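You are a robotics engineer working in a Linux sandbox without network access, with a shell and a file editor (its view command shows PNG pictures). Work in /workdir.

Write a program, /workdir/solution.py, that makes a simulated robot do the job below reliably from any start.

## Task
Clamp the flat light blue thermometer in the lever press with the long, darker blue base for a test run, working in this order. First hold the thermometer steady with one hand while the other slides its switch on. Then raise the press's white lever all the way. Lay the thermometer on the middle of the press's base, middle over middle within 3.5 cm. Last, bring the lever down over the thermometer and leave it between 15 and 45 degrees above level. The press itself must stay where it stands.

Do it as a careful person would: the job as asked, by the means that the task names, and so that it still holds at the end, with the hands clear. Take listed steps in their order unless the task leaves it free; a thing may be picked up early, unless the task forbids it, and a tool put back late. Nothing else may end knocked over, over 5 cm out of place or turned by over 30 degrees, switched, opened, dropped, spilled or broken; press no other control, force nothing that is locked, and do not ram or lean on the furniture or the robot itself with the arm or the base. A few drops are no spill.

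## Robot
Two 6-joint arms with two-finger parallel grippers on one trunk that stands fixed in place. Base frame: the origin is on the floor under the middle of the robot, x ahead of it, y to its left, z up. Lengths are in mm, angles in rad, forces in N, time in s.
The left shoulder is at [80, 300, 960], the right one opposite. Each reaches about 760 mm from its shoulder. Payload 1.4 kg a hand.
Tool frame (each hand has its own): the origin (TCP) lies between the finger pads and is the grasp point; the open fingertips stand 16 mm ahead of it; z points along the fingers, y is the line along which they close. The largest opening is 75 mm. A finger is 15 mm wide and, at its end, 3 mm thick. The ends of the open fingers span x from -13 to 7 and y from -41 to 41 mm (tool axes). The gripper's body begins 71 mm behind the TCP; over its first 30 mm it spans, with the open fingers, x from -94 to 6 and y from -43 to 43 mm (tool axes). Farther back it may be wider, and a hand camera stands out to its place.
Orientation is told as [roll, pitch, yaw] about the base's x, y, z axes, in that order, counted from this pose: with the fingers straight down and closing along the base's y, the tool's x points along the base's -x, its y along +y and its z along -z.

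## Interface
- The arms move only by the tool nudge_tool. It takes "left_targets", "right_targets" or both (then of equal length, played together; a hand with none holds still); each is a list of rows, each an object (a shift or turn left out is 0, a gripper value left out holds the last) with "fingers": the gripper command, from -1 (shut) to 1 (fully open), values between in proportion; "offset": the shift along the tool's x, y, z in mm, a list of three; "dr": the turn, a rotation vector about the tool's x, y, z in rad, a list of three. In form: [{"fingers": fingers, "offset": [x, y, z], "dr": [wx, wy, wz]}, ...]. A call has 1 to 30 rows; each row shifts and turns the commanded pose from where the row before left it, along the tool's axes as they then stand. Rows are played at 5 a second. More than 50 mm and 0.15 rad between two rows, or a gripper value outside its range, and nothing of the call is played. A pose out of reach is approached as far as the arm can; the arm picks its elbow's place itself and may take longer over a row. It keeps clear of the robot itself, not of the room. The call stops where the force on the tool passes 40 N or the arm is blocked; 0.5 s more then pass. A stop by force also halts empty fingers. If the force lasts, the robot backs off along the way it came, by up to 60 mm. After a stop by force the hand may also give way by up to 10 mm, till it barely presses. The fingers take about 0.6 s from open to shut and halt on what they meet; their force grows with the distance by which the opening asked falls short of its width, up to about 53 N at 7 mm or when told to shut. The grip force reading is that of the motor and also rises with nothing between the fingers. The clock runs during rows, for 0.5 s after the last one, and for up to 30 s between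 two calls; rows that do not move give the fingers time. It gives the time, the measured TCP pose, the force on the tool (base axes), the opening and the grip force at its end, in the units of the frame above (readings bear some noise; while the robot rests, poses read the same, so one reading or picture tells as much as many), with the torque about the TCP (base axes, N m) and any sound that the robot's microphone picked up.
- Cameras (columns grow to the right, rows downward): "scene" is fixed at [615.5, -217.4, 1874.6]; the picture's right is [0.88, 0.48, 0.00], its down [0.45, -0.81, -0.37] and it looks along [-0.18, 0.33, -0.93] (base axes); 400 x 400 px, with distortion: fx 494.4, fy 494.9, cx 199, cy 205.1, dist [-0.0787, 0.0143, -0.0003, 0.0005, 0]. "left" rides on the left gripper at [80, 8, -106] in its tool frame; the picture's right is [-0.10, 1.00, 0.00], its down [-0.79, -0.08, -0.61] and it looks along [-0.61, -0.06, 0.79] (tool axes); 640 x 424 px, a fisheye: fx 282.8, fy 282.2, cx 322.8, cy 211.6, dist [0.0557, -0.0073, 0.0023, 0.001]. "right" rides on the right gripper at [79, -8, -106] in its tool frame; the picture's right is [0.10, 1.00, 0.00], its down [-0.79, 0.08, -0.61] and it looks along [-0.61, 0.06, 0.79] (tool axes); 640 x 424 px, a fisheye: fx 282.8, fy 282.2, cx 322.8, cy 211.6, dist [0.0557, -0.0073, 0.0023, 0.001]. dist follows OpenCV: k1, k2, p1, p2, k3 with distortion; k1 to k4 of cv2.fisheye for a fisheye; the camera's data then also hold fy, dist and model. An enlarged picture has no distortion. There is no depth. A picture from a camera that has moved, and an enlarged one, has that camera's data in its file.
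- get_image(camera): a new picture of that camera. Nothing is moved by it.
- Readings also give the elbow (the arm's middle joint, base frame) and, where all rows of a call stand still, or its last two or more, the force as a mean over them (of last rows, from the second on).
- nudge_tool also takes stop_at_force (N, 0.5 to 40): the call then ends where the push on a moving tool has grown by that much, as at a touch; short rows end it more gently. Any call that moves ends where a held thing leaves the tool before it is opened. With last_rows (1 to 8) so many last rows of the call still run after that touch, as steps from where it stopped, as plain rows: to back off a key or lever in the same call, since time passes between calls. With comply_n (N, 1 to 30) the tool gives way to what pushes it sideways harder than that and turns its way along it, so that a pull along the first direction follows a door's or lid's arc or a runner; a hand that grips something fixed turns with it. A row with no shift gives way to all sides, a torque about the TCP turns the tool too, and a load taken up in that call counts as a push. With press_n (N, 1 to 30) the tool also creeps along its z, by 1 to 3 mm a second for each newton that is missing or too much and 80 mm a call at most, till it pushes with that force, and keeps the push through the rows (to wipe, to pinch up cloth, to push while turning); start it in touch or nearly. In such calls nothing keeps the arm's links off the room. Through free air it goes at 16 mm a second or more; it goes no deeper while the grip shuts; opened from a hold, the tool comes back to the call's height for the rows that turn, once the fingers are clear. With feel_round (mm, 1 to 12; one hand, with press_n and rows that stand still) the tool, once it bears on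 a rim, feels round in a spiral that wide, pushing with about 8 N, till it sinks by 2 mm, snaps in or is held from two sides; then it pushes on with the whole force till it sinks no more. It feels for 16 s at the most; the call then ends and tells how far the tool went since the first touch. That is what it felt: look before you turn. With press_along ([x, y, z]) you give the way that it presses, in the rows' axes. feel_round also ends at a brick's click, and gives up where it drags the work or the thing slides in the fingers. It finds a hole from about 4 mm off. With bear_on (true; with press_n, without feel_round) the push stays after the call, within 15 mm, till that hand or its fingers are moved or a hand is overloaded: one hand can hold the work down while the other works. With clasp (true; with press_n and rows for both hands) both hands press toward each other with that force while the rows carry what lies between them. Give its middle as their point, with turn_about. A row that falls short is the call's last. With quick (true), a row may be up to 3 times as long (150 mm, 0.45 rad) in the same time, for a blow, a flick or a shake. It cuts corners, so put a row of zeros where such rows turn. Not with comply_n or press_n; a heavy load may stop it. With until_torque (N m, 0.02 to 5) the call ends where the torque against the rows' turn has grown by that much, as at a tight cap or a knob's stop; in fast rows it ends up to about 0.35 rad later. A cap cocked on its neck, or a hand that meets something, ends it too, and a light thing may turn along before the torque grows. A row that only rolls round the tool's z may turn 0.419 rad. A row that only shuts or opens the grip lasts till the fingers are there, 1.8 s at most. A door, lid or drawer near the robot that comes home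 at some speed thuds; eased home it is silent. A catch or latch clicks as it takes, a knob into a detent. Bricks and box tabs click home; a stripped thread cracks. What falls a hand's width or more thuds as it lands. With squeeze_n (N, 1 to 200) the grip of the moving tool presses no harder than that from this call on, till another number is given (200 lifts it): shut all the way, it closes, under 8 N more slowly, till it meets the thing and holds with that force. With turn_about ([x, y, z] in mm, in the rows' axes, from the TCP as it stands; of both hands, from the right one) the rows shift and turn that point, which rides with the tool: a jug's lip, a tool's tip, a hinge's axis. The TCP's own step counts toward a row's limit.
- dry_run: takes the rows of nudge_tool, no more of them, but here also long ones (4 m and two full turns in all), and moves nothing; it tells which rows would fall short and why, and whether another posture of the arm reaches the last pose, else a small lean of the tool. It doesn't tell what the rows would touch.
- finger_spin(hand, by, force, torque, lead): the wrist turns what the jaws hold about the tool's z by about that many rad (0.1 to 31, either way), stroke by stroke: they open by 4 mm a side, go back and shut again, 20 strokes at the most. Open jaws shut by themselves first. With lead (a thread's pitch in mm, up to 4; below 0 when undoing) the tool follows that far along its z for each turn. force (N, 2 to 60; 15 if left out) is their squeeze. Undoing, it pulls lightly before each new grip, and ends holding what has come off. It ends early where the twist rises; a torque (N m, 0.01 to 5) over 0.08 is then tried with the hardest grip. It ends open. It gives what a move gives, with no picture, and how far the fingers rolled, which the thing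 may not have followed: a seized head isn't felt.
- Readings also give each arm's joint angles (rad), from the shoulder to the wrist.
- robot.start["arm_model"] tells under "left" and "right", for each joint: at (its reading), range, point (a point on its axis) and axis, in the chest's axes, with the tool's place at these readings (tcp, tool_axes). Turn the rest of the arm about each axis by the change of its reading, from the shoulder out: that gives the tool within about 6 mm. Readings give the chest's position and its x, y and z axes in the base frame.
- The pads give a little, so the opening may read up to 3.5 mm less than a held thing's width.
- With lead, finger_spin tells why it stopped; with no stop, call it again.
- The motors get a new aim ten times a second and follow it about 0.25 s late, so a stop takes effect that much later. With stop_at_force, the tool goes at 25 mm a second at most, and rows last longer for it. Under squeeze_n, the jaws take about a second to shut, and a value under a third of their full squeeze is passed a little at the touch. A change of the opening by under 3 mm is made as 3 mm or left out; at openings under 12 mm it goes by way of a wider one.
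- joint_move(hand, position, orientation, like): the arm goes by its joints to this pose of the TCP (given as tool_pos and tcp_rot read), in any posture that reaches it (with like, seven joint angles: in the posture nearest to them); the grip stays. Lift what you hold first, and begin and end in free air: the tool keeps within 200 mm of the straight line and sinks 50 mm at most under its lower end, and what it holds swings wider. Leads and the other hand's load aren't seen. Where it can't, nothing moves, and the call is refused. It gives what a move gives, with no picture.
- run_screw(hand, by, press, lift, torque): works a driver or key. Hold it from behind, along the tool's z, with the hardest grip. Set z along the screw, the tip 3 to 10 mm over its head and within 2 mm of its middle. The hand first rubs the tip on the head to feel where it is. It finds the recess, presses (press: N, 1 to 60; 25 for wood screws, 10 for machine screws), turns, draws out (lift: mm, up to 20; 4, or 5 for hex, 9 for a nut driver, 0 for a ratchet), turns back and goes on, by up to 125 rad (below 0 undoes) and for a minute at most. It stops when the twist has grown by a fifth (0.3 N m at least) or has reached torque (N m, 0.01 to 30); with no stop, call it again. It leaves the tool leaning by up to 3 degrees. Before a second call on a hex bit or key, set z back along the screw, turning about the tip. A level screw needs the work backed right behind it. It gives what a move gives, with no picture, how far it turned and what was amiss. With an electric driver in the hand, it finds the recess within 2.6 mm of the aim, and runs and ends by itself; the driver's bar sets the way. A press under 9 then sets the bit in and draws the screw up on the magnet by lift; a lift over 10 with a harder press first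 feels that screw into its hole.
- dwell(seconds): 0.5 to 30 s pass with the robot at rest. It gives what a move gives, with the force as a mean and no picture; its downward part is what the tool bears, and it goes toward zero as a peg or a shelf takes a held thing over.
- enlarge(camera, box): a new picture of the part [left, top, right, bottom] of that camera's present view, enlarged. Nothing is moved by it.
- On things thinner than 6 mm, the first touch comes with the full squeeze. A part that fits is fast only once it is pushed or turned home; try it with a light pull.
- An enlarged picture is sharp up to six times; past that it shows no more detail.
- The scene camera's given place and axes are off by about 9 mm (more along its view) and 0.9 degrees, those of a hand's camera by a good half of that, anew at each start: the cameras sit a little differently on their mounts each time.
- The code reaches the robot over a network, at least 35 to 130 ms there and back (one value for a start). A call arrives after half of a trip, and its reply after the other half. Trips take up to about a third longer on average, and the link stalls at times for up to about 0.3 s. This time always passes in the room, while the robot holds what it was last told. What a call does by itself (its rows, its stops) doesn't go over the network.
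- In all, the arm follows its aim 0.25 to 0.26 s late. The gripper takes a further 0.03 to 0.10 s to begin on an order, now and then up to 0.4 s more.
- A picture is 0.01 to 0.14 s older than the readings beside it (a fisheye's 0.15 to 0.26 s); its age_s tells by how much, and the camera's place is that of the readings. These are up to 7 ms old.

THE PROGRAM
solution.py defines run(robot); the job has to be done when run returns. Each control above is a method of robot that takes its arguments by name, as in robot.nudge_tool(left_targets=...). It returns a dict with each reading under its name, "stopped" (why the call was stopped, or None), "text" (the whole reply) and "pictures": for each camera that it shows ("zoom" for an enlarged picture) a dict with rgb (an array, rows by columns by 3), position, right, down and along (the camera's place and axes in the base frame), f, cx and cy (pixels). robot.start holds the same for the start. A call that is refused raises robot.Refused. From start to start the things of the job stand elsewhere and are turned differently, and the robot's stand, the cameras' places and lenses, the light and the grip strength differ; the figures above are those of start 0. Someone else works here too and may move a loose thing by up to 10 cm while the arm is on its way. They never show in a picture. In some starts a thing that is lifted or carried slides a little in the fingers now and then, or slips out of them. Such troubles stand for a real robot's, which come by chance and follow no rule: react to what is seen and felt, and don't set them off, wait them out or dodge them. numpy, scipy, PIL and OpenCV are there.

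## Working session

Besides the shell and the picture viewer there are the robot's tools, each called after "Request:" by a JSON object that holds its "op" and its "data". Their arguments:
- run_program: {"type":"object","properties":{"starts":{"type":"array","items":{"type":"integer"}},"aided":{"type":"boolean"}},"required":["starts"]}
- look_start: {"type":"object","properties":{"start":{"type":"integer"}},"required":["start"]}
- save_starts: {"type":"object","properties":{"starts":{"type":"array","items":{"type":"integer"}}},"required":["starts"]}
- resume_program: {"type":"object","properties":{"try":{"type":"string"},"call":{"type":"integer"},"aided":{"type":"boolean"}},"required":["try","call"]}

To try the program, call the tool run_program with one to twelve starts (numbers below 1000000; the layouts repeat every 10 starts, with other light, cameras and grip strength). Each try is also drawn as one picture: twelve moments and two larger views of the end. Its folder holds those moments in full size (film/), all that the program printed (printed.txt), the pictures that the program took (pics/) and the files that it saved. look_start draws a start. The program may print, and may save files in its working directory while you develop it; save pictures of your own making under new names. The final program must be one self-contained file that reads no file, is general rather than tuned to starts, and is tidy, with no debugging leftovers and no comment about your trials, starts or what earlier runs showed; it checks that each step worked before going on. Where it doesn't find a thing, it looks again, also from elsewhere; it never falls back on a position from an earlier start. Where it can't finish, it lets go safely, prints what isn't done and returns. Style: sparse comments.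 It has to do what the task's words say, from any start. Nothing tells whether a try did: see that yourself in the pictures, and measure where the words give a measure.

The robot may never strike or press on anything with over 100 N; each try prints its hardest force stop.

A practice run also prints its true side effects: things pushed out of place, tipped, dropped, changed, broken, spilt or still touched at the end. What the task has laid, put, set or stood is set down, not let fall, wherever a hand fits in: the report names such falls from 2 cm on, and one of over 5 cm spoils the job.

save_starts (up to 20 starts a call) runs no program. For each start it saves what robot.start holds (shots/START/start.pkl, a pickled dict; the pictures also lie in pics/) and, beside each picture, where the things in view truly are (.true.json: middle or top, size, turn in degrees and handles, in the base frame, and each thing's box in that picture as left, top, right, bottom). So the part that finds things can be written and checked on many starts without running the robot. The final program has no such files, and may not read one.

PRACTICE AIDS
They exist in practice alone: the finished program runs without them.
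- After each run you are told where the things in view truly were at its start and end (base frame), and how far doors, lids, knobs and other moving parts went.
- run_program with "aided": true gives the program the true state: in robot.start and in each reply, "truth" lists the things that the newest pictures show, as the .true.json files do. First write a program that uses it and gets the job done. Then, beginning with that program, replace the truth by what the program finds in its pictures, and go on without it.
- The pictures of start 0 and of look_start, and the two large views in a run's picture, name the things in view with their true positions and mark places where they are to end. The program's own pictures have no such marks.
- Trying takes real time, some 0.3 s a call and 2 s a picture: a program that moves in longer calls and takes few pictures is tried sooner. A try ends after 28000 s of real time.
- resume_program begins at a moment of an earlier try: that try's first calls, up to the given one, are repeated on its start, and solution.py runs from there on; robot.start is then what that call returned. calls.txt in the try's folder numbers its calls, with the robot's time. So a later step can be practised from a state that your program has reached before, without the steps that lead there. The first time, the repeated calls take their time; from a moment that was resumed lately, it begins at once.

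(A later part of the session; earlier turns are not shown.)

```bash
cd /workdir; cat src/d_move.py src/e_lever.py
```

```text
# ---------------------------------------------------------------- moving

def rows_between(T):
    step = inv(T[:-1]) @ T[1:]
    return place(step), rotvec(step)


def resample(way, n):
    along = np.r_[0, np.cumsum(norm(np.diff(way, axis=0)) + 1e-9)]
    return vec(*(np.interp(np.linspace(0, along[-1], n + 1), along, column) for column in way.T))


class Body:
    """The robot and what it knows of its surroundings. Angles and poses are the true ones as far as known."""

    def __init__(self, robot):
        self.robot, self.state = robot, dict(robot.start)
        self.arms = {side: Arm(robot.start, side) for side in SIDES}
        self.world = World(self.arms, min(robot.start[side + '_tool_pos'][2] for side in SIDES))
        self.aim = {side: self.reading(side) for side in SIDES}
        self.rest = {}
        self.front, self.back, self.bare = 0, np.inf, None
        self.rng, self.setbacks = np.random.default_rng(0), 0

    def whim(self, shape):
        """Noise for the planners' costs, so that what has failed is not planned the same way again."""
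        return min(self.setbacks, 3) * self.rng.random(shape)

    def reading(self, side):
        R = Rotation.from_euler('xyz', self.state[side + '_tcp_rot']).as_matrix() @ DOWN
        return self.arms[side].solve(pose(R, self.state[side + '_tool_pos']))[0]

    def offset(self, side):
        return self.world.x[JOINTS[side]]

    def q(self, side):
        lag = self.aim[side] - self.reading(side)
        return self.reading(side) + self.offset(side) - FLEX * (lag - np.clip(lag, -SLACK, SLACK))

    def tool(self, side):
        return self.arms[side].tool(self.q(side))

    def gap(self, side):
        return self.state[side + '_finger_gap']

    def balls(self, side):
        return arm_balls(self.arms[side], self.q(side), self.gap(side))

    def send(self, ways, pace=1.0, gaps=None, rest=0, **options):
        """Lead arms through lists of joint angles; False if the call fell short or was stopped."""
        ways = {side: np.vstack([self.aim[side], np.array(way) - self.offset(side)]) for side, way in ways.items()}
        for n in range(1, 400):
            steps = {side: rows_between(self.arms[side].tool(resample(way, n))) for side, way in ways.items()}
            if all(norm(p).max() < 40 * pace and norm(w).max() < 0.14 * pace for p, w in steps.values()):
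                break
        rows = {}
        for side, (p, w) in steps.items():
            rows[side] = [{'offset': a.tolist(), 'dr': b.tolist()} for a, b in zip(p, w)] + [{} for _ in range(rest)]
            if side in (gaps or {}):
                rows[side][0]['fingers'] = float(np.clip(gaps[side] / 37.5 - 1, -1, 1))
        for i in range(0, n + rest, 30):
            reply = self.robot.nudge_tool(**{side + '_targets': r[i:i + 30] for side, r in rows.items()}, **options)
            self.state.update(reply)
            for side in ways:
                self.aim[side] = resample(ways[side], n)[min(i + 30, n)]
            short = [line for line in reply['text'].splitlines() if 'short by' in line]
            halted = [side for side in SIDES if reply['stopped'] or any(side + ' hand' in line for line in short)]
            self.aim.update({side: self.reading(side) for side in halted})
            if halted:
                return False
        return True

    def led(self, side):
        return self.aim[side] + self.offset(side)

    def fingers(self, side, gap, force=200):
        self.send({side: [self.led(side)]}, gaps={side: gap}, rest=5 if force < 200 else 3, squeeze_n=force)

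    def follow(self, side, way, pace):
        last = way[-1] - (way[-2] if len(way) > 1 else self.q(side))
        return self.send({side: [*way[:-1], way[-1] + 0.7 * SLACK * np.clip(last / rad(1), -1, 1)]}, pace)

    def settle(self, side, T, within=1.5):
        """Work off what the joints' friction leaves short of T."""
        goal = self.arms[side].solve(T)[0]
        for _ in range(4):
            if norm(place(self.tool(side)) - place(T)) < within:
                return True
            miss, lag = goal - self.q(side), self.led(side) - self.q(side)
            lead = np.sign(miss) * np.clip(lag * np.sign(miss), 0.7 * SLACK, 2 * SLACK)
            self.send({side: [goal + lead * (np.abs(miss) > rad(0.1))]})
        return norm(place(self.tool(side)) - place(T)) < 3 * within

    def line(self, side, T, pace=0.4):
        arm, start = self.arms[side], self.tool(side)
        t = np.linspace(0, 1, 7)[1:, None]
        R = start[:3, :3] @ rot(t * rotvec(inv(start) @ T))
        points = place(start) + t * (place(T) - place(start))
        way = arm.solve(pose(R, points))[0]
        way = way[np.logical_and.accumulate((norm(place(arm.tool(way)) - points) < 3) & (arm.room(way) > 0))]
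        return len(way) > 0 and self.follow(side, way, pace) and len(way) == len(points)

    def scene(self, lever=None, thermometer=None):
        """Boxes and poses of the two things, as they are or as they will be."""
        w = self.world
        return {'press': (parts('press', w.joint('press') if lever is None else lever), w.thing('press')),
                'thermometer': (parts('thermometer', w.switch), w.thing('thermometer') if thermometer is None else thermometer)}

    def room(self, side, q, gap, scene=None, touch=(), other=None):
        """Least distance of the arm to anything, less an allowance that grows away from the fingertips."""
        centres, radii = arm_balls(self.arms[side], q, gap)
        height = centres[..., 2] - self.world.top
        clutter = np.maximum(height - 70, np.minimum(self.back - centres[..., 0], 430 - np.abs(centres[..., 1])))
        clutter[..., PADS] = np.inf
        if 'counter' in touch:
            height[..., PADS] = np.inf
        d = np.minimum(height, clutter)
        for kind, (boxes, T) in (self.scene() if scene is None else scene).items():
            near = distance(boxes, T, centres)
            if kind in touch:
                near[..., PADS] = np.inf
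            d = np.minimum(d, near)
        least = (d - radii - ALLOWANCE).min(-1)
        return least if other is None else np.minimum(least, apart((centres, radii), other))

    def route(self, side, goal, gap):
        """A short way through free air, straight or by one or two via points."""
        arm, start, other = self.arms[side], self.q(side), self.balls(OTHER[side])

        def room(q):
            return np.where(arm.room(q) > 0.02, self.room(side, q, gap, other=other), -50)

        ends = np.minimum(room(np.array([start, goal])) - 1.5, 15)

        def around(q, n):
            T = arm.tool(q) @ shift(z=-self.rng.uniform(0, 90, n))
            via, ok = arm.solve(pose(p=self.rng.normal([-20, 0, 50], [35, 35, 45], (n, 3))) @ T)
            return via[ok & (room(via) > 15)]

        ways = [np.array([start, goal])]
        first, second, middle = around(start, 40), around(goal, 40), around((start + goal) / 2, 40)
        ways += [np.array([start, via, goal]) for via in (*first, *second, *middle)]
        ways += [np.array([start, a, b, goal]) for a, b in zip(first, second)]
        ways += [np.array([start, a, self.rest.get(side, m), b, goal]) for a, m, b in zip(first, middle, second)]
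        best = (-np.inf, None)
        for way in sorted(ways, key=lambda w: norm(np.diff(w, axis=0)).sum()):
            q = resample(way, 30)
            gone = norm(place(arm.tool(q))[:, None] - place(arm.tool(q[[0, -1]])))
            spare = (room(q) - np.minimum((ends + 0.2 * gone).min(1), 15)).min()
            if spare > 0:
                return way[1:]
            best = max(best, (spare, way), key=lambda b: b[0])
        if best[0] < -12:
            raise Failed(f'no free way for the {side} hand')
        return best[1][1:]

    def travel(self, side, T, gap=75):
        goal = self.arms[side].solve(T)[0]
        if abs(gap - self.gap(side)) > 4:
            self.fingers(side, gap)
        for _ in range(2):
            if self.follow(side, self.route(side, goal, gap), 0.8):
                return
        raise Failed(f'the {side} hand was held up on its way')

    def view(self, side, near=None, size=0):
        """A new picture with the robot's own parts masked; the scene camera's is enlarged around near."""
        if side != 'scene':
            view = View(self.robot.get_image(camera=side)['pictures'][side], side, self.arms[side], self.reading(side))
        elif near is None:
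            view = View(self.robot.get_image(camera='scene')['pictures']['scene'])
        else:
            whole = View(self.robot.start['pictures']['scene'])
            local = carry(inv(self.world.camera(whole)), near[None])[0]
            half = max(34, size * whole.focal[0] / local[2])
            middle = np.clip(whole.pixels(local), half, np.array(whole.clear.shape[::-1]) - half)
            box = [int(v) for v in (*(middle - half), *(middle + half))]
            view = View(self.robot.enlarge(camera='scene', box=box)['pictures']['zoom'])
        for arm in SIDES:
            centres, radii = self.balls(arm)
            count = HAND if arm == side else len(radii)
            view.hide(carry(inv(self.world.camera(view)), centres[:count]), radii[:count])
        return view


def apart(a, b):
    """Least distance between two arms' balls, less an allowance."""
    ca, cb = (np.float32(c - [500, 0, 1000]) for c in (a[0], b[0]))
    square = dot(ca, ca)[..., None] + dot(cb, cb)[..., None, :] - 2 * ca @ np.swapaxes(cb, -1, -2)
    return (np.sqrt(np.abs(square)) - np.float32(1.1 * (a[1][:, None] + b[1]) + 4)).min((-1, -2))


# ---------------------------------------------------------------- planning the lever

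GRIP_RADIUS, LEVER_GAP, PRESS_WEIGHT = 167, 46, 7
EFFORTS = np.arange(4, 31, 2.0)
# inward: force toward the hinge for each newton along the arc; share: the holding hand's part of the level force
Style = namedtuple('Style', 'sign inward share spots')
STYLES = [Style(1, 0, 0.45, [-72, -58, -42, -24]), Style(-1, 0.6, 0.3, [-72, -58]), Style(-1, 0.15, 0.45, [31, 38])]


def strain(arm, q, lead):
    """Above 1, leading the joints by this much is more than the arm allows."""
    T, pts, axes = arm.chain(q)
    swing = (lead[..., None] * axes).sum(-2)
    way = (lead[..., None] * np.cross(axes, place(T)[..., None, :] - pts)).sum(-2)
    within = (arm.room(q + lead) > 0.03) & ((q + lead)[..., 2] > 0.2)
    return np.where(within, np.maximum(norm(way) / 185, norm(swing) / rad(36)), 9)


def lever_load(angle, style):
    """Grip point, the force there for each newton along the arc, and the holding hand's answer to it."""
    L = lever_frame(angle)
    force = style.sign * L[..., :3, 2] + style.inward * L[..., :3, 0]
    return place(L @ shift(-GRIP_RADIUS)), force, -style.share * force * EX


def stands(angle, style, effort, spot, weight):
    """Whether the press neither tips nor slides while it is held down at a spot."""
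    point, force, answer = lever_load(angle, style)
    force, answer = force * effort[..., None], answer * effort[..., None] - weight[..., None] * EZ
    total = force + answer - PRESS_WEIGHT * EZ
    moment = np.cross(point, force) + np.cross(spot, answer)
    load = -total[..., 2]
    push = np.abs(total[..., 0]) + np.abs(moment[..., 2]) / 100
    return ((np.abs(moment[..., 0]) < 30 * load) & (np.abs(moment[..., 1]) < 88 * load)
            & (push < 0.45 * load - 1) & (np.abs(answer[..., 0]) < 0.4 * weight))


def fingertip(T):
    """The lowest point of the shut fingers, in the tool frame."""
    slope = -T[..., 2, 0]
    return vec(-3 + 8 * np.clip(slope / 0.15, -1, 1), 3 * np.clip(-T[..., 2, 1] / 0.15, -1, 1), 16)


def holds(body, side, angles, style):
    """Ways to hold the base down: poses in the press's frame, and the effort each allows at each angle."""
    arm, press = body.arms[side], body.world.thing('press')
    x, y, towards, lean, spin = grid(style.spots, [-14, -7, 0, 7, 14], rad(np.arange(0, 360, 15)),
                                     rad(np.arange(10, 70, 7)), rad([-115, -90, -60, -30, 0, 30, 60, 90, 115]))
    spot, R = vec(x, y, BASE_TOP), leaning(towards, lean, spin)
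    T = pose(p=spot) @ R @ pose(p=-fingertip(R))
    q, ok = arm.solve(press @ T)
    keep = np.flatnonzero(ok & (q[:, 2] > 0.3) & arm.solve(press @ T @ shift(z=-40))[1])
    at, mid = carry(press, spot[keep]), angles[len(angles) // 2]
    down = arm.wind_up(q[keep], -EZ, at)
    weight = np.zeros(len(keep))
    across = arm.wind_up(q[keep], press[:3, :3] @ lever_load(max(mid, rad(50)), style)[2], at)
    for newtons in range(8, 33, 2):
        weight[strain(arm, q[keep], newtons * down + 0.7 * newtons * across) < 1] = newtons
    able = stands(angles[:, None], style, EFFORTS, spot[keep, None, None], weight[:, None, None])
    effort = np.where(able, EFFORTS, 0).max(-1)
    hovering = arm.solve(shift(z=2) @ press @ T[keep])[0]
    free = np.zeros(len(keep), bool)
    for k in np.argsort(angles):
        i = np.flatnonzero(~free & (effort[:, k] > 0))
        free[i] = body.room(side, hovering[i], 0, body.scene(angles[k])) > 0
        effort[:, k] *= free
    best_first = np.argsort(-effort.sum(1) / np.maximum((effort > 0).sum(1), 1) - 0.1 * weight + 0.5 * np.abs(q[keep, 4]))
    best_first = best_first[effort[best_first].max(1) > 0]
    kinds = vec(x[keep], np.round(towards[keep] / rad(30)), np.round(spin[keep] / rad(60)), lean[keep] > rad(48),
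                np.minimum((effort == 0).sum(1), 1))
    best = best_first[np.sort(np.unique(kinds[best_first], axis=0, return_index=True)[1])][:300]
    return T[keep[best]], q[keep[best]], weight[best], effort[best]


def lever_grips(body, side, angles, style):
    """Grips on the lever in its own frame, their joint angles and the effort each allows at each angle."""
    arm, press = body.arms[side], body.world.thing('press')
    roll, pitch, flip = grid(rad(np.arange(-120, 121, 15)), rad(np.arange(-60, 106, 15)), [0, np.pi])
    G = shift(-GRIP_RADIUS) @ turn(x=roll) @ turn(y=-pitch) @ pose(DOWN) @ turn(z=flip) @ shift(5, 0, -1)
    T = press @ lever_frame(angles) @ G[:, None]
    q, ok = arm.solve(T)
    back, back_ok = arm.solve(T @ shift(z=-35))
    ok &= back_ok & (q[..., 2] > 0.3)
    for k, angle in enumerate(angles):
        i, scene = np.flatnonzero(ok[:, k]), body.scene(angle)
        ok[i, k] = np.minimum(body.room(side, q[i, k], LEVER_GAP, scene), body.room(side, back[i, k], LEVER_GAP, scene)) > 1
    keep = ok.any(1)
    point, force, _ = lever_load(angles, style)
    lead = arm.wind_up(q[keep], force @ press[:3, :3].T, carry(press, point))
    effort = np.max([newtons * (strain(arm, q[keep], newtons * lead) < 1) for newtons in EFFORTS], 0)
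    awkward = 1.5 * np.abs(np.sin(roll[keep])) + 2 * body.whim(keep.sum())
    return G[keep], q[keep], (effort - awkward[:, None] - 8 * np.maximum(np.abs(q[keep, :, 4]) - 1, 0)) * ok[keep]


def plan_stroke(body, start, end, needed):
    """The first of up to three strokes that take the lever from start to end with the most force in hand."""
    angles = np.linspace(start, end, max(2, int(np.ceil(abs(end - start) / rad(10.5))) + 1))
    options = {}
    for holder, style in [(side, style) for side in SIDES for style in STYLES if style.sign * (end - start) > 0]:
        lifter = OTHER[holder]
        H, qh, weight, held = holds(body, holder, angles, style)
        G, ql, lifted = lever_grips(body, lifter, angles, style)
        g, k = np.nonzero(lifted > 0)
        if not len(g):
            continue
        lifting = arm_balls(body.arms[lifter], ql[g, k], LEVER_GAP)
        jumps = np.abs(np.diff(ql, axis=1)).max(-1) > rad(45)
        for h in range(len(H)):
            space = np.full(lifted.shape, -1.0)
            space[g, k] = apart(lifting, arm_balls(body.arms[holder], qh[h], 0))
            power = np.minimum(lifted, held[h])
            value = np.minimum(power, needed) + 0.1 * power + 0.1 * np.minimum(space, 20)
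            value[(space < 0) | (power <= 0)] = 0
            for i in range(len(angles)):
                for j in range(i + 1, len(angles)):
                    least = value[:, i:j + 1].min(1) * ~jumps[:, i:j].any(1)
                    if least.max() > options.get((i, j), (0,))[0]:
                        options[i, j] = (least.max(), holder, H[h], weight[h], G[least.argmax()], style, angles[j])
    last = len(angles) - 1
    cuts = [(0, last)] + [(0, i, last) for i in range(1, last)]
    cuts += [(0, i, j, last) for i in range(1, last) for j in range(i + 1, last)]

    def worth(cut):
        values = [options.get(part, (-20,))[0] for part in zip(cut, cut[1:])]
        return min(values) + 0.2 * np.mean(values) - 2.5 * len(values) - 100 * (cut[:2] not in options)

    cut = max(cuts, key=worth)
    if cut[:2] not in options:
        raise Failed('the lever is out of reach for two hands')
    plan_stroke.info = [(deg(angles[j]).round(), round(options.get((i, j), (0,))[0], 1), options.get((i, j), (0, '-'))[1]) for i, j in zip(cut, cut[1:])]
    return options[cut[:2]][1:]
```

```bash
cd /workdir; cat src/f_thermo.py
```

```text
# ---------------------------------------------------------------- planning the thermometer

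BODY_GAP, PINCH_GAP, CARRY_HEIGHT, HOVER, LEG_COST = 60, 56, 14, 30, 2.0


def grasps(along=(-30, 0, 16, 33)):
    """Grips across the thermometer's width, in its own frame, and their costs."""
    x, roll, pitch, flip = grid(along, rad([-10, 0, 10]), rad(np.arange(-45, 46, 15)), [0, np.pi])
    F = turn(x=roll) @ turn(y=pitch) @ pose(DOWN) @ turn(z=flip) @ shift(4, 0, -9)
    balls = hand_balls(BODY_GAP)[PADS]
    lowest = (carry(F, balls[:, :3])[..., 2] - balls[:, 3]).min(-1)
    return shift(x, 0, np.where(roll, -0.5, 2) - lowest) @ F, 0.8 * pitch ** 2 + np.abs(x) / 70 + 5 * np.abs(roll)


def pinches():
    """Rolled grips with one finger low at the body's side and the other's tip behind the switch."""
    pitch, flip = grid(rad(np.arange(-50, 51, 5)), [0, np.pi])
    F = turn(x=rad(25)) @ turn(y=pitch) @ pose(DOWN) @ turn(z=flip)
    corners = carry(F, vec([6, -11], np.cos(flip)[:, None] * PINCH_GAP / 2, 16))
    low, middle = corners[np.arange(len(F)), corners[..., 2].argmin(1)], corners.mean(1)
    x = middle[:, 0] + 0.6 * np.minimum(np.abs(pitch) / rad(30), 1) * (low[:, 0] - middle[:, 0])
    return shift(-35 - x, 19.5 - low[:, 1], 26.5 - low[:, 2]) @ F, 1.5 * pitch ** 2


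def reach(body, side, X, grips, gap, margin=0):
    """Joint angles and cost of each grip with the thermometer at each of the poses X."""
    arm, T = body.arms[side], X[:, None] @ grips[0]
    q, ok = arm.solve(T)
    ok &= arm.solve(shift(z=HOVER + 6) @ T)[1] & (q[..., 2] > 0.25)
    room = body.room(side, q[ok], gap, {'press': body.scene()['press']}, touch=['counter'])
    awkward = 2 * np.maximum(0.7 - q[ok, 2], 0) + 4 * np.maximum(0.35 - arm.room(q[ok]), 0) + 0.3 * q[ok, 4] ** 2
    cost = np.full(ok.shape, np.inf)
    cost[ok] = np.where(room > margin, awkward + np.maximum(1 - room / 20, 0), np.inf)
    return q, cost + grips[1] + 0.5 * body.whim(len(grips[1]))


def switch_options(body, X):
    """For each pose the cost of working the switch there, with the holding hand and the two grips."""
    hold, pinch = grasps([33]), pinches()
    hands = [(carry(G, hand_balls(gap)[:, :3]) + [500, 0, 1000], hand_balls(gap)[:, 3])
             for G, gap in ((hold[0][:, None], 44), (pinch[0][None], PINCH_GAP))]
    space = apart(*hands)
    pair = np.where(space > 0, np.maximum(1 - space / 15, 0), np.inf)
    best = [(np.inf,)] * len(X)
    for holder in SIDES:
        qh, ch = reach(body, holder, X, hold, BODY_GAP)
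        qp, cp = reach(body, OTHER[holder], X, pinch, PINCH_GAP)
        total = ch[:, :, None] + cp[:, None] + pair
        for i in np.flatnonzero(np.isfinite(total).any((1, 2))):
            h, p = np.unravel_index(total[i].argmin(), pair.shape)
            arms = arm_balls(body.arms[holder], qh[i, h], 44), arm_balls(body.arms[OTHER[holder]], qp[i, p], PINCH_GAP)
            if total[i, h, p] < best[i][0] and apart(*arms) > 0:
                best[i] = (total[i, h, p], holder, hold[0][h], pinch[0][p])
    return best


def work_spots(body):
    """Free places on the counter for the thermometer, and their costs."""
    x, y, a = grid(np.arange(body.front + 15, body.back, 22), np.arange(-330, 331, 33), rad(np.arange(0, 360, 20)))
    X = shift(x, y, body.world.top) @ turn(z=a)
    points = carry(X, FOOTPRINT)
    cells = [np.clip((points[..., k] - MAP[k].min()) // 5, 0, MAP[k].shape[k] - 1).astype(int) for k in (0, 1)]
    free = 5 * cv2.distanceTransform(np.uint8(body.bare), cv2.DIST_L2, 5)[cells[0], cells[1]].min(1) - 11
    gap = distance(*body.scene(0)['press'], points).min(1) - 11
    ok = (points[..., 0].min(1) > body.front - 15) & (points[..., 0].max(1) < body.back) & (gap > 30)
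    cost = 2.5 * np.maximum(1 - gap / 110, 0) + 10 * np.maximum(1 - free / 25, 0) + np.maximum(body.front + 50 - x, 0) / 100
    return X[ok], cost[ok]


def beds(body):
    """Places on the middle of the press's base: flat across it if may be, else resting on its ring."""
    a = rad(np.arange(0, 360, 10))
    across = np.abs(np.sin(a))
    flat = across > 0.85
    x, z = np.where(flat, 35 - 49 / np.maximum(across, 0.85), -10), np.where(flat, 0, 4)
    return body.world.thing('press') @ shift(x, 0, BASE_TOP + z) @ turn(z=a), np.where(flat, 6 * (1 - across), 7)


def carry_way(body, side, G, start, goal):
    """Joint angles that carry the thermometer low and level from start to goal, or None."""
    arm, press, rng = body.arms[side], body.scene()['press'], body.rng
    first, last = (np.r_[place(T)[:2], 80 * heading(T)] for T in (start, goal))
    ends = np.tile([first, last], (300, 1, 1))
    ends[:, 1, 2] = first[2] + 80 * wrap((last - first)[2] / 80)
    ends[3::4, 1, 2] -= 160 * np.pi * np.sign(ends[0, 1, 2] - first[2])
    ways = np.array([[1, 0], [0.8, 0.2], [0.2, 0.8], [0, 1]]) @ ends
    ways[:, 1:3] += np.linspace(0, 1, 300)[:, None, None] * (rng.normal(0, 80, (300, 1, 3)) + rng.normal(0, 45, (300, 2, 3)))
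    x, y, a = np.array([resample(way, 24) for way in ways]).transpose(2, 0, 1)
    X = shift(x, y, max(start[2, 3], goal[2, 3]) + CARRY_HEIGHT) @ turn(z=a / 80)
    q, ok = arm.solve(X @ G)
    ok = ok.all(1) & (np.abs(np.diff(q, axis=1)).max((1, 2)) < 0.6) & (x.min(1) > min(body.front, first[0]) - 10)
    X, q, points = X[ok], q[ok], carry(X[ok], FOOTPRINT)
    room = np.minimum(body.room(side, q, 44, {'press': press}) + 2, distance(*press, points).min(-1) - 13)
    room = np.minimum(room, np.maximum(body.back, points[:, :1, :, 0].max(-1)) + 5 - points[..., 0].max(-1))
    cost = norm(np.diff(ways[ok], axis=1)).sum(1) - 15 * np.minimum(room, 15).mean(1)
    free = np.flatnonzero(room.min(1) > 0)
    return q[free[cost[free].argmin()]] if len(free) else None


def plan_leg(body, goals, goal_cost, stay=np.inf):
    """Hand, grip and place of the first of up to three moves to the cheapest goal; None if staying is cheaper."""
    spots, spot_cost = work_spots(body)
    start, grips = body.world.thing('thermometer'), grasps()
    X, end = np.concatenate([goals, spots]), np.r_[goal_cost, np.full(len(spots), np.inf)]
    options = {side: reach(body, side, np.concatenate([start[None], X]), grips, BODY_GAP) for side in SIDES}
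    cost = np.hstack([options[side][1] for side in SIDES])
    q = np.hstack([options[side][0] for side in SIDES])
    value = end
    for _ in range(2):
        onward = (cost[1:] + (cost[1:] + value[:, None]).min(0)).min(1) + LEG_COST
        value = np.minimum(end, onward + np.r_[np.full(len(goals), np.inf), 0.5 * spot_cost])
    total = cost[0] + cost[1:] + value[:, None] + LEG_COST + 0.15 * norm(q[1:] - q[0])
    total[norm(q[1:] - q[0]) < 0.15] += 3
    for _ in range(40):
        i, j = np.unravel_index(total.argmin(), total.shape)
        if total[i, j] >= stay:
            break
        side, G = SIDES[j // len(grips[0])], grips[0][j % len(grips[0])]
        if carry_way(body, side, G, start, X[i]) is not None:
            plan_leg.info = total[i, j], cost[0, j], cost[1 + i, j], value[i], i < len(goals)
            return side, G, X[i]
        total[i, j] = np.inf
        total[i] += 0.3
        total[:, j] += 0.3
    if np.isinf(stay):
        raise Failed('the thermometer is out of reach')
    return None


def plan_switch(body):
    """A move that brings the thermometer to a better place, or else None, and the grips for switching it here."""
    here, = switch_options(body, body.world.thing('thermometer')[None])
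    spots, cost = work_spots(body)
    cost = cost + [option[0] for option in switch_options(body, spots)]
    best = np.argsort(cost)[:150]
    return plan_leg(body, spots[best], cost[best], here[0]), here[1:]
```

```bash
cd /workdir; cat src/g_job.py
```

```text
# ---------------------------------------------------------------- the job

class Job(Body):
    SIZE = {'press': 150, 'thermometer': 75}

    def __init__(self, robot):
        super().__init__(robot)
        self.effort = self.last_view = self.home = None
        self.slid = False

    # Finding things

    def middle(self, kind):
        return place(self.world.thing(kind) @ shift(z=11 if kind == 'thermometer' else 25 + 40 * self.world.joint(kind)))

    def look(self, side, kind, radius=None, swing=rad(20)):
        w, loose = self.world, kind == 'thermometer' or radius is not None
        view = self.view(side, self.middle(kind), self.SIZE[kind])
        needed = 0.66 if side == 'scene' else 0.55 if loose else 0.45
        seen = w.see(view, kind, radius or (130 if loose else 15), swing if loose else rad(4), needed)
        if seen and kind == 'thermometer':
            self.last_view = view
        return seen and (kind == 'thermometer' or not loose or w.see_lever(view))

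    def inspect(self, side, kind, radius=None, swing=rad(20)):
        """Look at a thing with a hand's camera, from up to three places."""
        towards, lean, spin = grid(rad(np.arange(0, 360, 20)), rad([30, 45, 60]), rad([-90, -45, 0, 45, 90]))
        T = pose(p=self.middle(kind)) @ leaning(towards, lean, spin) @ shift(z=-130)
        q, ok = self.arms[side].solve(T)
        ok &= (self.room(side, q, 75, other=self.balls(OTHER[side])) > 25) & (q[:, 2] > 0.4)
        cost = norm(q - self.q(side)) - 0.01 * (T @ shift(80, 0, -106))[:, 2, 3]
        seen = False
        for _ in range(3):
            if ok.any() and not seen:
                i = np.where(ok, cost, np.inf).argmin()
                self.travel(side, T[i])
                seen = self.look(side, kind, radius, swing)
                ok &= norm(q - q[i]) > 0.9
        self.park(side)
        return seen

    def places(self, kind):
        """Where to look for a thing: its last place, then the likeliest ones in whole scene pictures."""
        w = self.world
        last = w.x[THING[kind]].copy()
        if last.any():
            yield last
        for fresh in (True, False):
            w.x[THING[kind]] = [550, 0, 0, last[3]] if kind == 'press' else [550, 0, 0, 0, 0, 0]
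            view = self.view('scene') if fresh else View(self.robot.start['pictures']['scene'])
            yield from [guess[THING[kind]] for guess in w.search(view, kind, 400, rad(np.arange(0, 360, 4)))]

    def locate(self, kind):
        """Find a thing from above or, failing that, with the hands' cameras."""
        w, tried = self.world, []
        for side in SIDES:
            self.park(side)
        for guess in self.places(kind):
            tried.append(guess)
            w.x[THING[kind]] = guess
            if self.look('scene', kind, 30, np.pi if kind == 'thermometer' else rad(20)):
                return
        for guess in tried[:3]:
            w.x[THING[kind]] = guess
            for side in SIDES[::1 if guess[1] > 0 else -1]:
                if self.inspect(side, kind, 170, np.pi):
                    return
        w.x[THING[kind]] = tried[0]
        raise Failed(f'the {kind} was not found')

    def survey(self):
        w, pictures = self.world, self.robot.start['pictures']
        for side in SIDES:
            w.see_fingers(View(pictures[side], side, self.arms[side], self.reading(side)), self.gap(side))
            raised = shift(10, 0, 150) @ pose(p=place(self.tool(side))) @ leaning(0, rad(25))
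            self.rest[side] = self.arms[side].solve(raised)[0]
        self.send({side: [self.arms[side].solve(shift(z=70) @ self.tool(side))[0], self.rest[side]] for side in SIDES})
        for kind in THING:
            self.locate(kind)
        self.bare = w.bare_counter(self.view('scene'))
        for side in SIDES:
            self.inspect(side, 'press', 35, rad(8))
        self.locate('thermometer')
        corners = np.vstack([carry(w.thing('press'), vec(*grid([-100, 100], [-40, 40]), 0)),
                             carry(w.thing('thermometer'), vec(*grid([-55, 55], [-22, 22]), 0))])
        self.front, self.back = corners[:, 0].min(), corners[:, 0].max() + 15
        say('SURVEY', truth())

    def park(self, side):
        if norm(self.q(side) - self.rest[side]) > 0.15:
            self.travel(side, self.arms[side].tool(self.rest[side]), self.gap(side))

    def let_go(self, side, gap=None, back=0, up=0):
        """Ease off, open and withdraw."""
        if np.abs(self.led(side) - self.q(side)).max() > rad(2):
            self.send({side: [self.q(side)]}, 0.6)
        if gap:
            self.fingers(side, gap)
        self.line(side, shift(z=up) @ self.tool(side) @ shift(z=-back))

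    # The thermometer

    def straddle(self, side, G, gap):
        """Bring the open fingers around the thermometer, looking for it at each stage of the way."""
        w, arm = self.world, self.arms[side]

        def target():
            if np.isinf(reach(self, side, w.thing('thermometer')[None], (G[None], np.zeros(1)), gap, -3)[1]):
                raise Failed('the thermometer no longer lies as planned')
            return w.thing('thermometer') @ G

        def in_place(T, within):
            seen = self.look(side, 'thermometer')
            miss = inv(T) @ w.thing('thermometer') @ G
            return seen, norm(place(miss)) < within and norm(rotvec(miss)) < rad(within)

        far = shift(z=HOVER) @ target() @ shift(z=-45)
        q, ok = arm.solve(far)
        known = ok and self.room(side, q, gap, other=self.balls(OTHER[side])) > 5
        if known:
            self.travel(side, far, gap)
            known = self.look(side, 'thermometer')
        for _ in range(4):
            T = target()
            self.travel(side, shift(z=HOVER) @ T, gap)
            seen, still = in_place(T, 9)
            if not (seen or known):
                break
            if still:
                T = target()
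                self.line(side, shift(z=HOVER / 2) @ T)
                self.line(side, T)
                self.settle(side, T)
                if in_place(T, 5)[1]:
                    say('  straddle', side, place(inv(w.thing('thermometer')) @ self.tool(side)) - place(G), rel(self, side, G))
                    return
                self.let_go(side, up=HOVER)
            known = False
        raise Failed('the thermometer was not where the fingers went')

    def grasp(self, side, G):
        self.park(OTHER[side])
        self.straddle(side, G, BODY_GAP)
        self.fingers(side, 0, 30)
        say('  grasp', self.gap(side), truth())
        if not 38 < self.gap(side) < 47:
            raise Failed('the grip missed the thermometer')

    def move_thermometer(self, side, G, goal):
        w = self.world
        say('LEG', side, show(G), place(goal), deg(heading(goal)))
        goal = inv(w.thing('press')) @ goal
        try:
            self.grasp(side, G)
            start, floor = w.thing('thermometer'), self.tool(side)
            way = carry_way(self, side, G, start, w.thing('press') @ goal)
            if way is None:
                raise Failed('no free way for the thermometer')
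            if not self.follow(side, way, 0.5):
                self.line(side, shift(z=floor[2, 3] - self.tool(side)[2, 3]) @ self.tool(side))
                raise Failed('the hand was held up with the thermometer')
            w.put(self.tool(side) @ inv(G), True)
            if self.gap(side) > 36 and self.look(side, 'thermometer', 30):
                T, tool = w.thing('thermometer'), self.tool(side)
                G = pose((turn(z=-heading(T)) @ tool)[:3, :3], place(inv(T) @ tool))
            say('  hover', self.gap(side), show(G), truth())
            if self.gap(side) < 36:
                raise Failed('the thermometer slipped out of the fingers')
            if goal[2, 3] > 5:
                self.look(side, 'press')
            T = w.thing('press') @ goal @ G
            self.settle(side, shift(z=9) @ T)
            self.line(side, shift(z=-2) @ T, 0.15)
            w.put(w.thing('press') @ goal, True)
        finally:
            self.let_go(side, BODY_GAP, up=HOVER)
        if not self.look(side, 'thermometer'):
            self.locate('thermometer')
        say('  down', place(inv(w.thing('press') @ goal) @ w.thing('thermometer')), truth())

    def slide_switch(self, holder, H, P):
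        """One hand holds the far end; the other pinches the switch toward the body's side."""
        w, side = self.world, OTHER[holder]
        say('SWITCH', holder, show(H), show(P))
        try:
            self.grasp(holder, H)
            try:
                self.straddle(side, P, PINCH_GAP)
                self.fingers(side, 0, 3)
                say('  touch', self.gap(side), truth())
                along = pose(p=-0.4 * SWITCH_WAY * w.thing('thermometer')[:3, 1]) @ self.tool(side)
                for force in (24, 36, 50):
                    self.send({side: [self.arms[side].solve(along)[0]]}, gaps={side: 0}, rest=9, squeeze_n=force)
                    say('  pinch', force, self.gap(side), truth(self, side))
                    if self.gap(side) < 29.5:
                        break
                self.slid = self.gap(side) < 33
            finally:
                self.let_go(side, PINCH_GAP, up=HOVER)
            self.park(side)
        finally:
            self.let_go(holder, BODY_GAP, up=HOVER)
        self.locate('thermometer')
        say('  display', w.display_contrast(self.last_view), truth())

    def is_on(self):
        if self.slid and self.world.display_contrast(self.last_view) > 0.25:
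            self.world.switch = SWITCH_WAY
        return self.world.switch > 0

    def switch_on(self):
        leg, grips = plan_switch(self)
        if leg:
            self.move_thermometer(*leg)
        else:
            self.slide_switch(*grips)

    def is_laid(self):
        T = inv(self.world.thing('press')) @ self.world.thing('thermometer')
        return norm(place(T @ shift(z=11))[:2]) < 30 and abs(T[2, 3] - BASE_TOP - 2) < 9 and T[2, 2] > np.cos(rad(14))

    def lay(self):
        self.move_thermometer(*plan_leg(self, *beds(self)))

    # The lever

    def approach(self, side, local, gap):
        """Bring the hand to a pose on the press, looking as it comes nearer."""
        w, arm, seen = self.world, self.arms[side], False
        for back in (65, 30):
            T = w.thing('press') @ local @ shift(z=-back)
            q, ok = arm.solve(T)
            if back == 30 or ok and self.room(side, q, gap, other=self.balls(OTHER[side])) > 0:
                self.travel(side, T, gap)
                seen |= self.look(side, 'press')
        say('  approach', side, seen)
        T = w.thing('press') @ local
        if not (self.line(side, T) and self.settle(side, T)):
            raise Failed(f'the {side} hand did not get to the press')

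    def push(self, side, q, force, at):
        return q + (1 + FLEX) * self.arms[side].wind_up(q, force, at)

    def tip(self, side):
        T = self.tool(side)
        return carry(T, fingertip(T)[None])[0]

    def hold_down(self, side, H, weight):
        """Rest the shut fingers on the base and bear on it."""
        self.approach(side, shift(z=3) @ H, 0)
        self.line(side, shift(z=-8) @ self.tool(side), 0.2)
        touch = self.tip(side)
        bears = self.send({side: [self.push(side, self.q(side), -weight * EZ, touch)]}, 0.6)
        say('  hold', carry(inv(self.world.thing('press')), np.array([touch, self.tip(side)])).ravel(), self.state[side + '_ft_force'])
        if not bears or self.tip(side)[2] < self.world.top + 6 or norm(self.tip(side) - touch) > 14:
            raise Failed('the holding hand found no footing on the base')

    def lead_lever(self, holder, weight, style, end):
        """Take the gripped lever round in small steps, with the force it needs and the holding hand's answer."""
        w, lifter, sign = self.world, OTHER[holder], style.sign
        press, angle = w.thing('press'), w.joint('press')
        axes, arm = press[:3, :3], self.arms[lifter]
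        G = inv(press @ lever_frame(angle)) @ self.tool(lifter)
        held, spot = self.q(holder), self.tip(holder)
        effort, lead, stuck, drift = max((self.effort or 0) - 5, 2), rad(1.5), 0, np.zeros(3)
        for _ in range(80):
            ahead = angle + sign * lead
            point, force, answer = lever_load(ahead, style)
            q, now = arm.solve(press @ lever_frame(np.array([ahead, angle])) @ G)[0]
            per_newton = self.push(lifter, q, axes @ force, carry(press, point[None])[0]) - q
            most = max(e for e in np.arange(0, 29, 0.5) if e == 0 or strain(arm, now, q - now + e * per_newton) < 1.05)
            effort = min(effort, most)
            pull = q + effort * per_newton + SLACK * np.clip((q - now) / rad(0.5), -1, 1)
            brace = answer * effort - weight * EZ - np.clip(0.7 * drift, -3, 3) * [1, 1, 0]
            if not self.send({holder: [self.push(holder, held, axes @ brace, spot)], lifter: [pull]}, 0.2):
                raise Failed('the arms were stopped at the lever')
            drift = (self.tip(holder) - spot) @ axes
            slide = drift * [sign * drift[0] > 0, 1, 0]
            p = carry(inv(press), place(self.tool(lifter))[None])[0] - slide - HINGE
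            was, angle = angle, np.arctan2(p[2], -p[0]) - np.arctan2(G[2, 3], -G[0, 3])
            w.x[LEVER] = angle
            astray = carry(inv(lever_frame(angle)), (p + HINGE)[None])[0] - place(G)
            say(step(self, lifter, effort, most, angle, astray, drift, press, G))
            if norm(drift[:2]) > 12 or abs(drift[2]) > 7 or norm(astray) > 12 or self.gap(lifter) < 8:
                raise Failed('the press or the grip gave way')
            gain = deg(sign * (angle - was))
            stuck = stuck + 1 if gain < 0.5 else 0
            if gain > 1.5 or stuck and effort > (self.effort or 12) and angle < rad(73):
                self.effort = effort
            if end < LEVER_UP - 0.01 and sign * (end - angle) < rad(1.5):
                return
            if sign > 0 and (angle > LEVER_UP + rad(2) or angle > LEVER_UP - rad(4) and stuck > 1):
                return
            if stuck > 3 and effort >= most:
                raise Failed('the lever did not give')
            effort = max(effort + (2 if stuck else np.clip(deg(lead) - gain - 0.5, -2, 1.5)), 0)
            lead = rad(np.clip(min(gain + 1.2, deg(sign * (end - angle))), 1.5, 4))

    def stroke(self, goal):
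        w = self.world
        for side in SIDES:
            self.park(side)
        needed = 22 if self.effort is None else self.effort + 5
        holder, H, weight, G, style, end = plan_stroke(self, w.joint('press'), goal, needed)
        lifter = OTHER[holder]
        say('STROKE', deg(w.joint('press')), [(int(a), float(v), h[0]) for a, v, h in plan_stroke.info], 'N', weight, 'gz', G[:3, 2], 'hz', H[:3, 2])
        try:
            self.hold_down(holder, H, weight)
            try:
                self.approach(lifter, lever_frame(w.joint('press')) @ G, LEVER_GAP)
                self.fingers(lifter, 0, 45)
                if not 9 < self.gap(lifter) < 27:
                    raise Failed('the grip missed the lever')
                self.lead_lever(holder, weight, style, end)
            finally:
                say(flush())
                self.let_go(lifter, LEVER_GAP, back=35)
            self.park(lifter)
        finally:
            self.let_go(holder, back=35, up=8)
        self.locate('press')
        say('  END', deg(w.joint('press')), truth())

    def is_raised(self):
        return self.world.joint('press') > LEVER_UP - rad(2.5)

    def is_lowered(self):
        return rad(21) < self.world.joint('press') < rad(40)

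    # The whole

    def until(self, done, attempt, tries):
        trouble = 'it made no headway'
        for _ in range(tries):
            if done():
                return
            try:
                attempt()
            except (Failed, self.robot.Refused) as failure:
                trouble = failure
                say('FAILED', failure, truth())
                self.setbacks += 1
                for kind in THING:
                    self.locate(kind)
        if not done():
            raise Failed(trouble)
        self.setbacks = 0


def run(robot):
    job = Job(robot)
    steps = [('switching the thermometer on', job.is_on, job.switch_on),
             ('raising the lever', job.is_raised, lambda: job.stroke(LEVER_UP)),
             ('laying the thermometer on the base', job.is_laid, job.lay),
             ('lowering the lever', job.is_lowered, lambda: job.stroke(rad(32)))]
    try:
        job.survey()
        while steps:
            job.until(*steps[0][1:], 9)
            steps.pop(0)
        job.locate('thermometer')
        if not job.is_laid():
            print('Not done: the thermometer has left the middle of the base.')
    except (Failed, robot.Refused) as failure:
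        print(f"Not done: {', '.join(name for name, _, _ in steps)} ({failure}).")
    say('FINAL', truth())
```

```bash
cd /workdir; cat dev/hook.py; cat dev/r7.py; cat dev/rep.py | head -60
```

```text
# ---- dev hooks
import pickle, time, traceback
np.set_printoptions(precision=1, suppress=True, linewidth=220)
OUT = []; LOGS = []; TRUTH = {}
def say(*a):
    if a[0] is not None: OUT.append(' '.join(str(round(float(x), 2)) if isinstance(x, (float, np.floating)) else str(x) for x in a))
class Spy:
    def __init__(s, r): s.r = r; s.start = r.start; s.Refused = r.Refused; s.note('start', {}, r.start); s.n = 0; s.t = 0
    def note(s, k, kw, rep):
        LOGS.append((k, kw, rep))
        for t in rep.get('truth') or []: TRUTH[t['name']] = t
    def __getattr__(s, k):
        def f(**kw):
            rep = getattr(s.r, k)(**kw); s.note(k, kw, rep); s.n += 1; s.t = rep.get('t', s.t)
            if rep.get('stopped') or 'short by' in rep['text']: say('  !!', s.n, [l for l in rep['text'].split('\n') if 'short by' in l or 'stopped' in l])
            for l in rep['text'].split('\n'):
                if 'sound' in l or 'heard' in l: say('  sound', s.n, l)
            return rep
        return f
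def truth(job=None, side=None):
    g = lambda n, k: TRUTH.get(n, {}).get(k)
    if not TRUTH: return ''
    t, p = 'bath thermometer', 'pill crusher'; I = lambda v: v if v is None else ' '.join(str(int(x)) for x in np.atleast_1d(v))
    return f"|T th {I(g(t,'centre'))} y{I(g(t,'yaw'))} t{g(t,'tilt')} sw{g(t+' switch','now')} pr {I(g(p,'centre'))} y{I(g(p,'yaw'))} t{g(p,'tilt')} L{g(p+' lever','now')}"
def show(G): return f'({G[0,3]:.0f},{G[1,3]:.0f},{G[2,3]:.0f} p{deg(np.arctan2(-G[0,2],-G[2,2])):.0f} r{deg(np.arcsin(G[1,2])):.0f}{"+" if G[0,0]>0 else "-"})'
def rel(job, side, G): return ''
STEPS = []
def step(job, lifter, effort, most, angle, astray, drift, press, G):
    R = deg(rotvec(inv(lever_frame(angle)) @ inv(press) @ job.tool(lifter) @ inv(G)))
    STEPS.append([effort, most, deg(angle), astray[0], astray[1], *drift, *R, norm(np.array(job.state[lifter + '_ft_force'])), norm(np.array(job.state[OTHER[lifter] + '_ft_force']))])
    LOGS.append(('see', ('step', STEPS[-1]), {}))
def flush():
    if not STEPS: return None
    S = np.array(STEPS); STEPS.clear(); big = S[np.abs(S).argmax(0), np.arange(S.shape[1])]
    k = np.unique(np.linspace(0, len(S) - 1, 9).astype(int))
    return f"  n{len(S)} " + ' '.join(f'{a:.0f}:{e:.0f}' for e, a in S[k][:, [0, 2]]) + f' most {S[:,1].min():.0f} astray {big[3:5]} drift {big[5:8]} rot {big[8:11]} ft {big[11:]}'
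_adopt = World.adopt; _fit = World.fit; _fits = []
def fit(s, *a):
    r = _fit(s, *a); _fits.append((round(float(r[0]), 2), int(r[1]))); return r
def adopt(s, view, kind, guesses, *a):
    _fits.clear(); x0 = s.x.copy(); ok = _adopt(s, view, kind, guesses, *a); d = ''
    if kind != 'fingers':
        D = inv(s.relative(view, kind, x0)) @ s.relative(view, kind, s.x)
        d = f'moved {place(D)} {deg(rotvec(D))} at {place(s.thing(kind))} {deg(heading(s.thing(kind))):.1f} j{deg(s.x[LEVER]):.1f}'
    say('  see', sum(e[0] != 'see' for e in LOGS) - 1, view.side, kind[:5], bool(ok), max(_fits, key=lambda f: f[0] * f[1]), d); LOGS.append(('see', (view.side, kind, ok, s.relative(view, kind, s.x), s.joint(kind)), {})); return ok
World.fit = fit; World.adopt = adopt
_run = run
def run(robot):
    t0 = time.time()
    try: _run(Spy(robot))
    except BaseException: say(traceback.format_exc()); raise
    finally:
        say('real', time.time() - t0, 'cpu', time.process_time())
        open('out.txt', 'w').write('\n'.join(OUT) + '\n'); pickle.dump(LOGS, open('log.pkl', 'wb'))
import sys,pickle,glob
exec(''.join(open(f).read() for f in sorted(glob.glob('/workdir/src/[a-f]_*.py'))))
np.set_printoptions(precision=1,suppress=True,linewidth=220)
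n=sys.argv[1]; which=[int(k) for k in sys.argv[2].split(',')]; lo=int(sys.argv[3]); ev=int(sys.argv[4]) if len(sys.argv)>4 else 1
REC,start=pickle.load(open(f'/tmp/rec{n}.pkl','rb')); arms={k:Arm(start,k) for k in SIDES}
k=-1;c=0
for e in REC:
    if e['kind']=='plan': k+=1; c=0; plan=e['plan']; t0=e['tr']['pill crusher']
    if e['kind']=='step' and k in which:
        s=OTHER[e['lifter']]; arm=arms[s]; P=e['press']; q=e['q'][s]; T=inv(P)@arm.tool(q); t=e['tr']['pill crusher']
        if c>=lo and (c-lo)%ev==0: print(f"{e['i']} a{deg(e['angle']):5.1f} e{e['effort']:4.1f} tip{carry(T,fingertip(T)[None])[0]} x{T[:3,0]} ft{e['ft'][s][:3]@P[:3,:3]} true{(np.array(t['centre'])-t0['centre'])@P[:3,:3]} yaw{t['yaw']-t0['yaw']} tilt{t['tilt']} L{e['tr']['pill crusher lever']['now']}")
        c+=1
"""Deterministic replay of a run's log with its own solution.py:  from rep import load"""
import pickle, glob, numpy as np
class Done(BaseException): pass
def load(name):
    d = glob.glob(f'/workdir/runs/{name}')[0]
    g = {}
    exec(open(d + '/solution.py').read().split('# ---- dev hooks')[0], g)
    L = [e for e in pickle.load(open(d + '/log.pkl', 'rb')) if e[0] != 'see']
    TR = {}
    class Rep:
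        start = L[0][2]; i = 0; log = L; truth = TR
        class Refused(Exception): pass
        def __getattr__(s, k):
            def f(**kw):
                s.i += 1
                if s.i >= len(L): raise Done
                assert L[s.i][0] == k, (s.i, k)
                for t in L[s.i][2].get('truth') or []: TR[t['name']] = t
                return L[s.i][2]
            return f
    for k in ('say', 'truth', 'show', 'rel', 'step', 'flush'): g[k] = lambda *a: ''
    np.set_printoptions(precision=1, suppress=True, linewidth=220)
    return g, Rep()
def play(g, r):
    try: g['run'](r)
    except Done: pass
```

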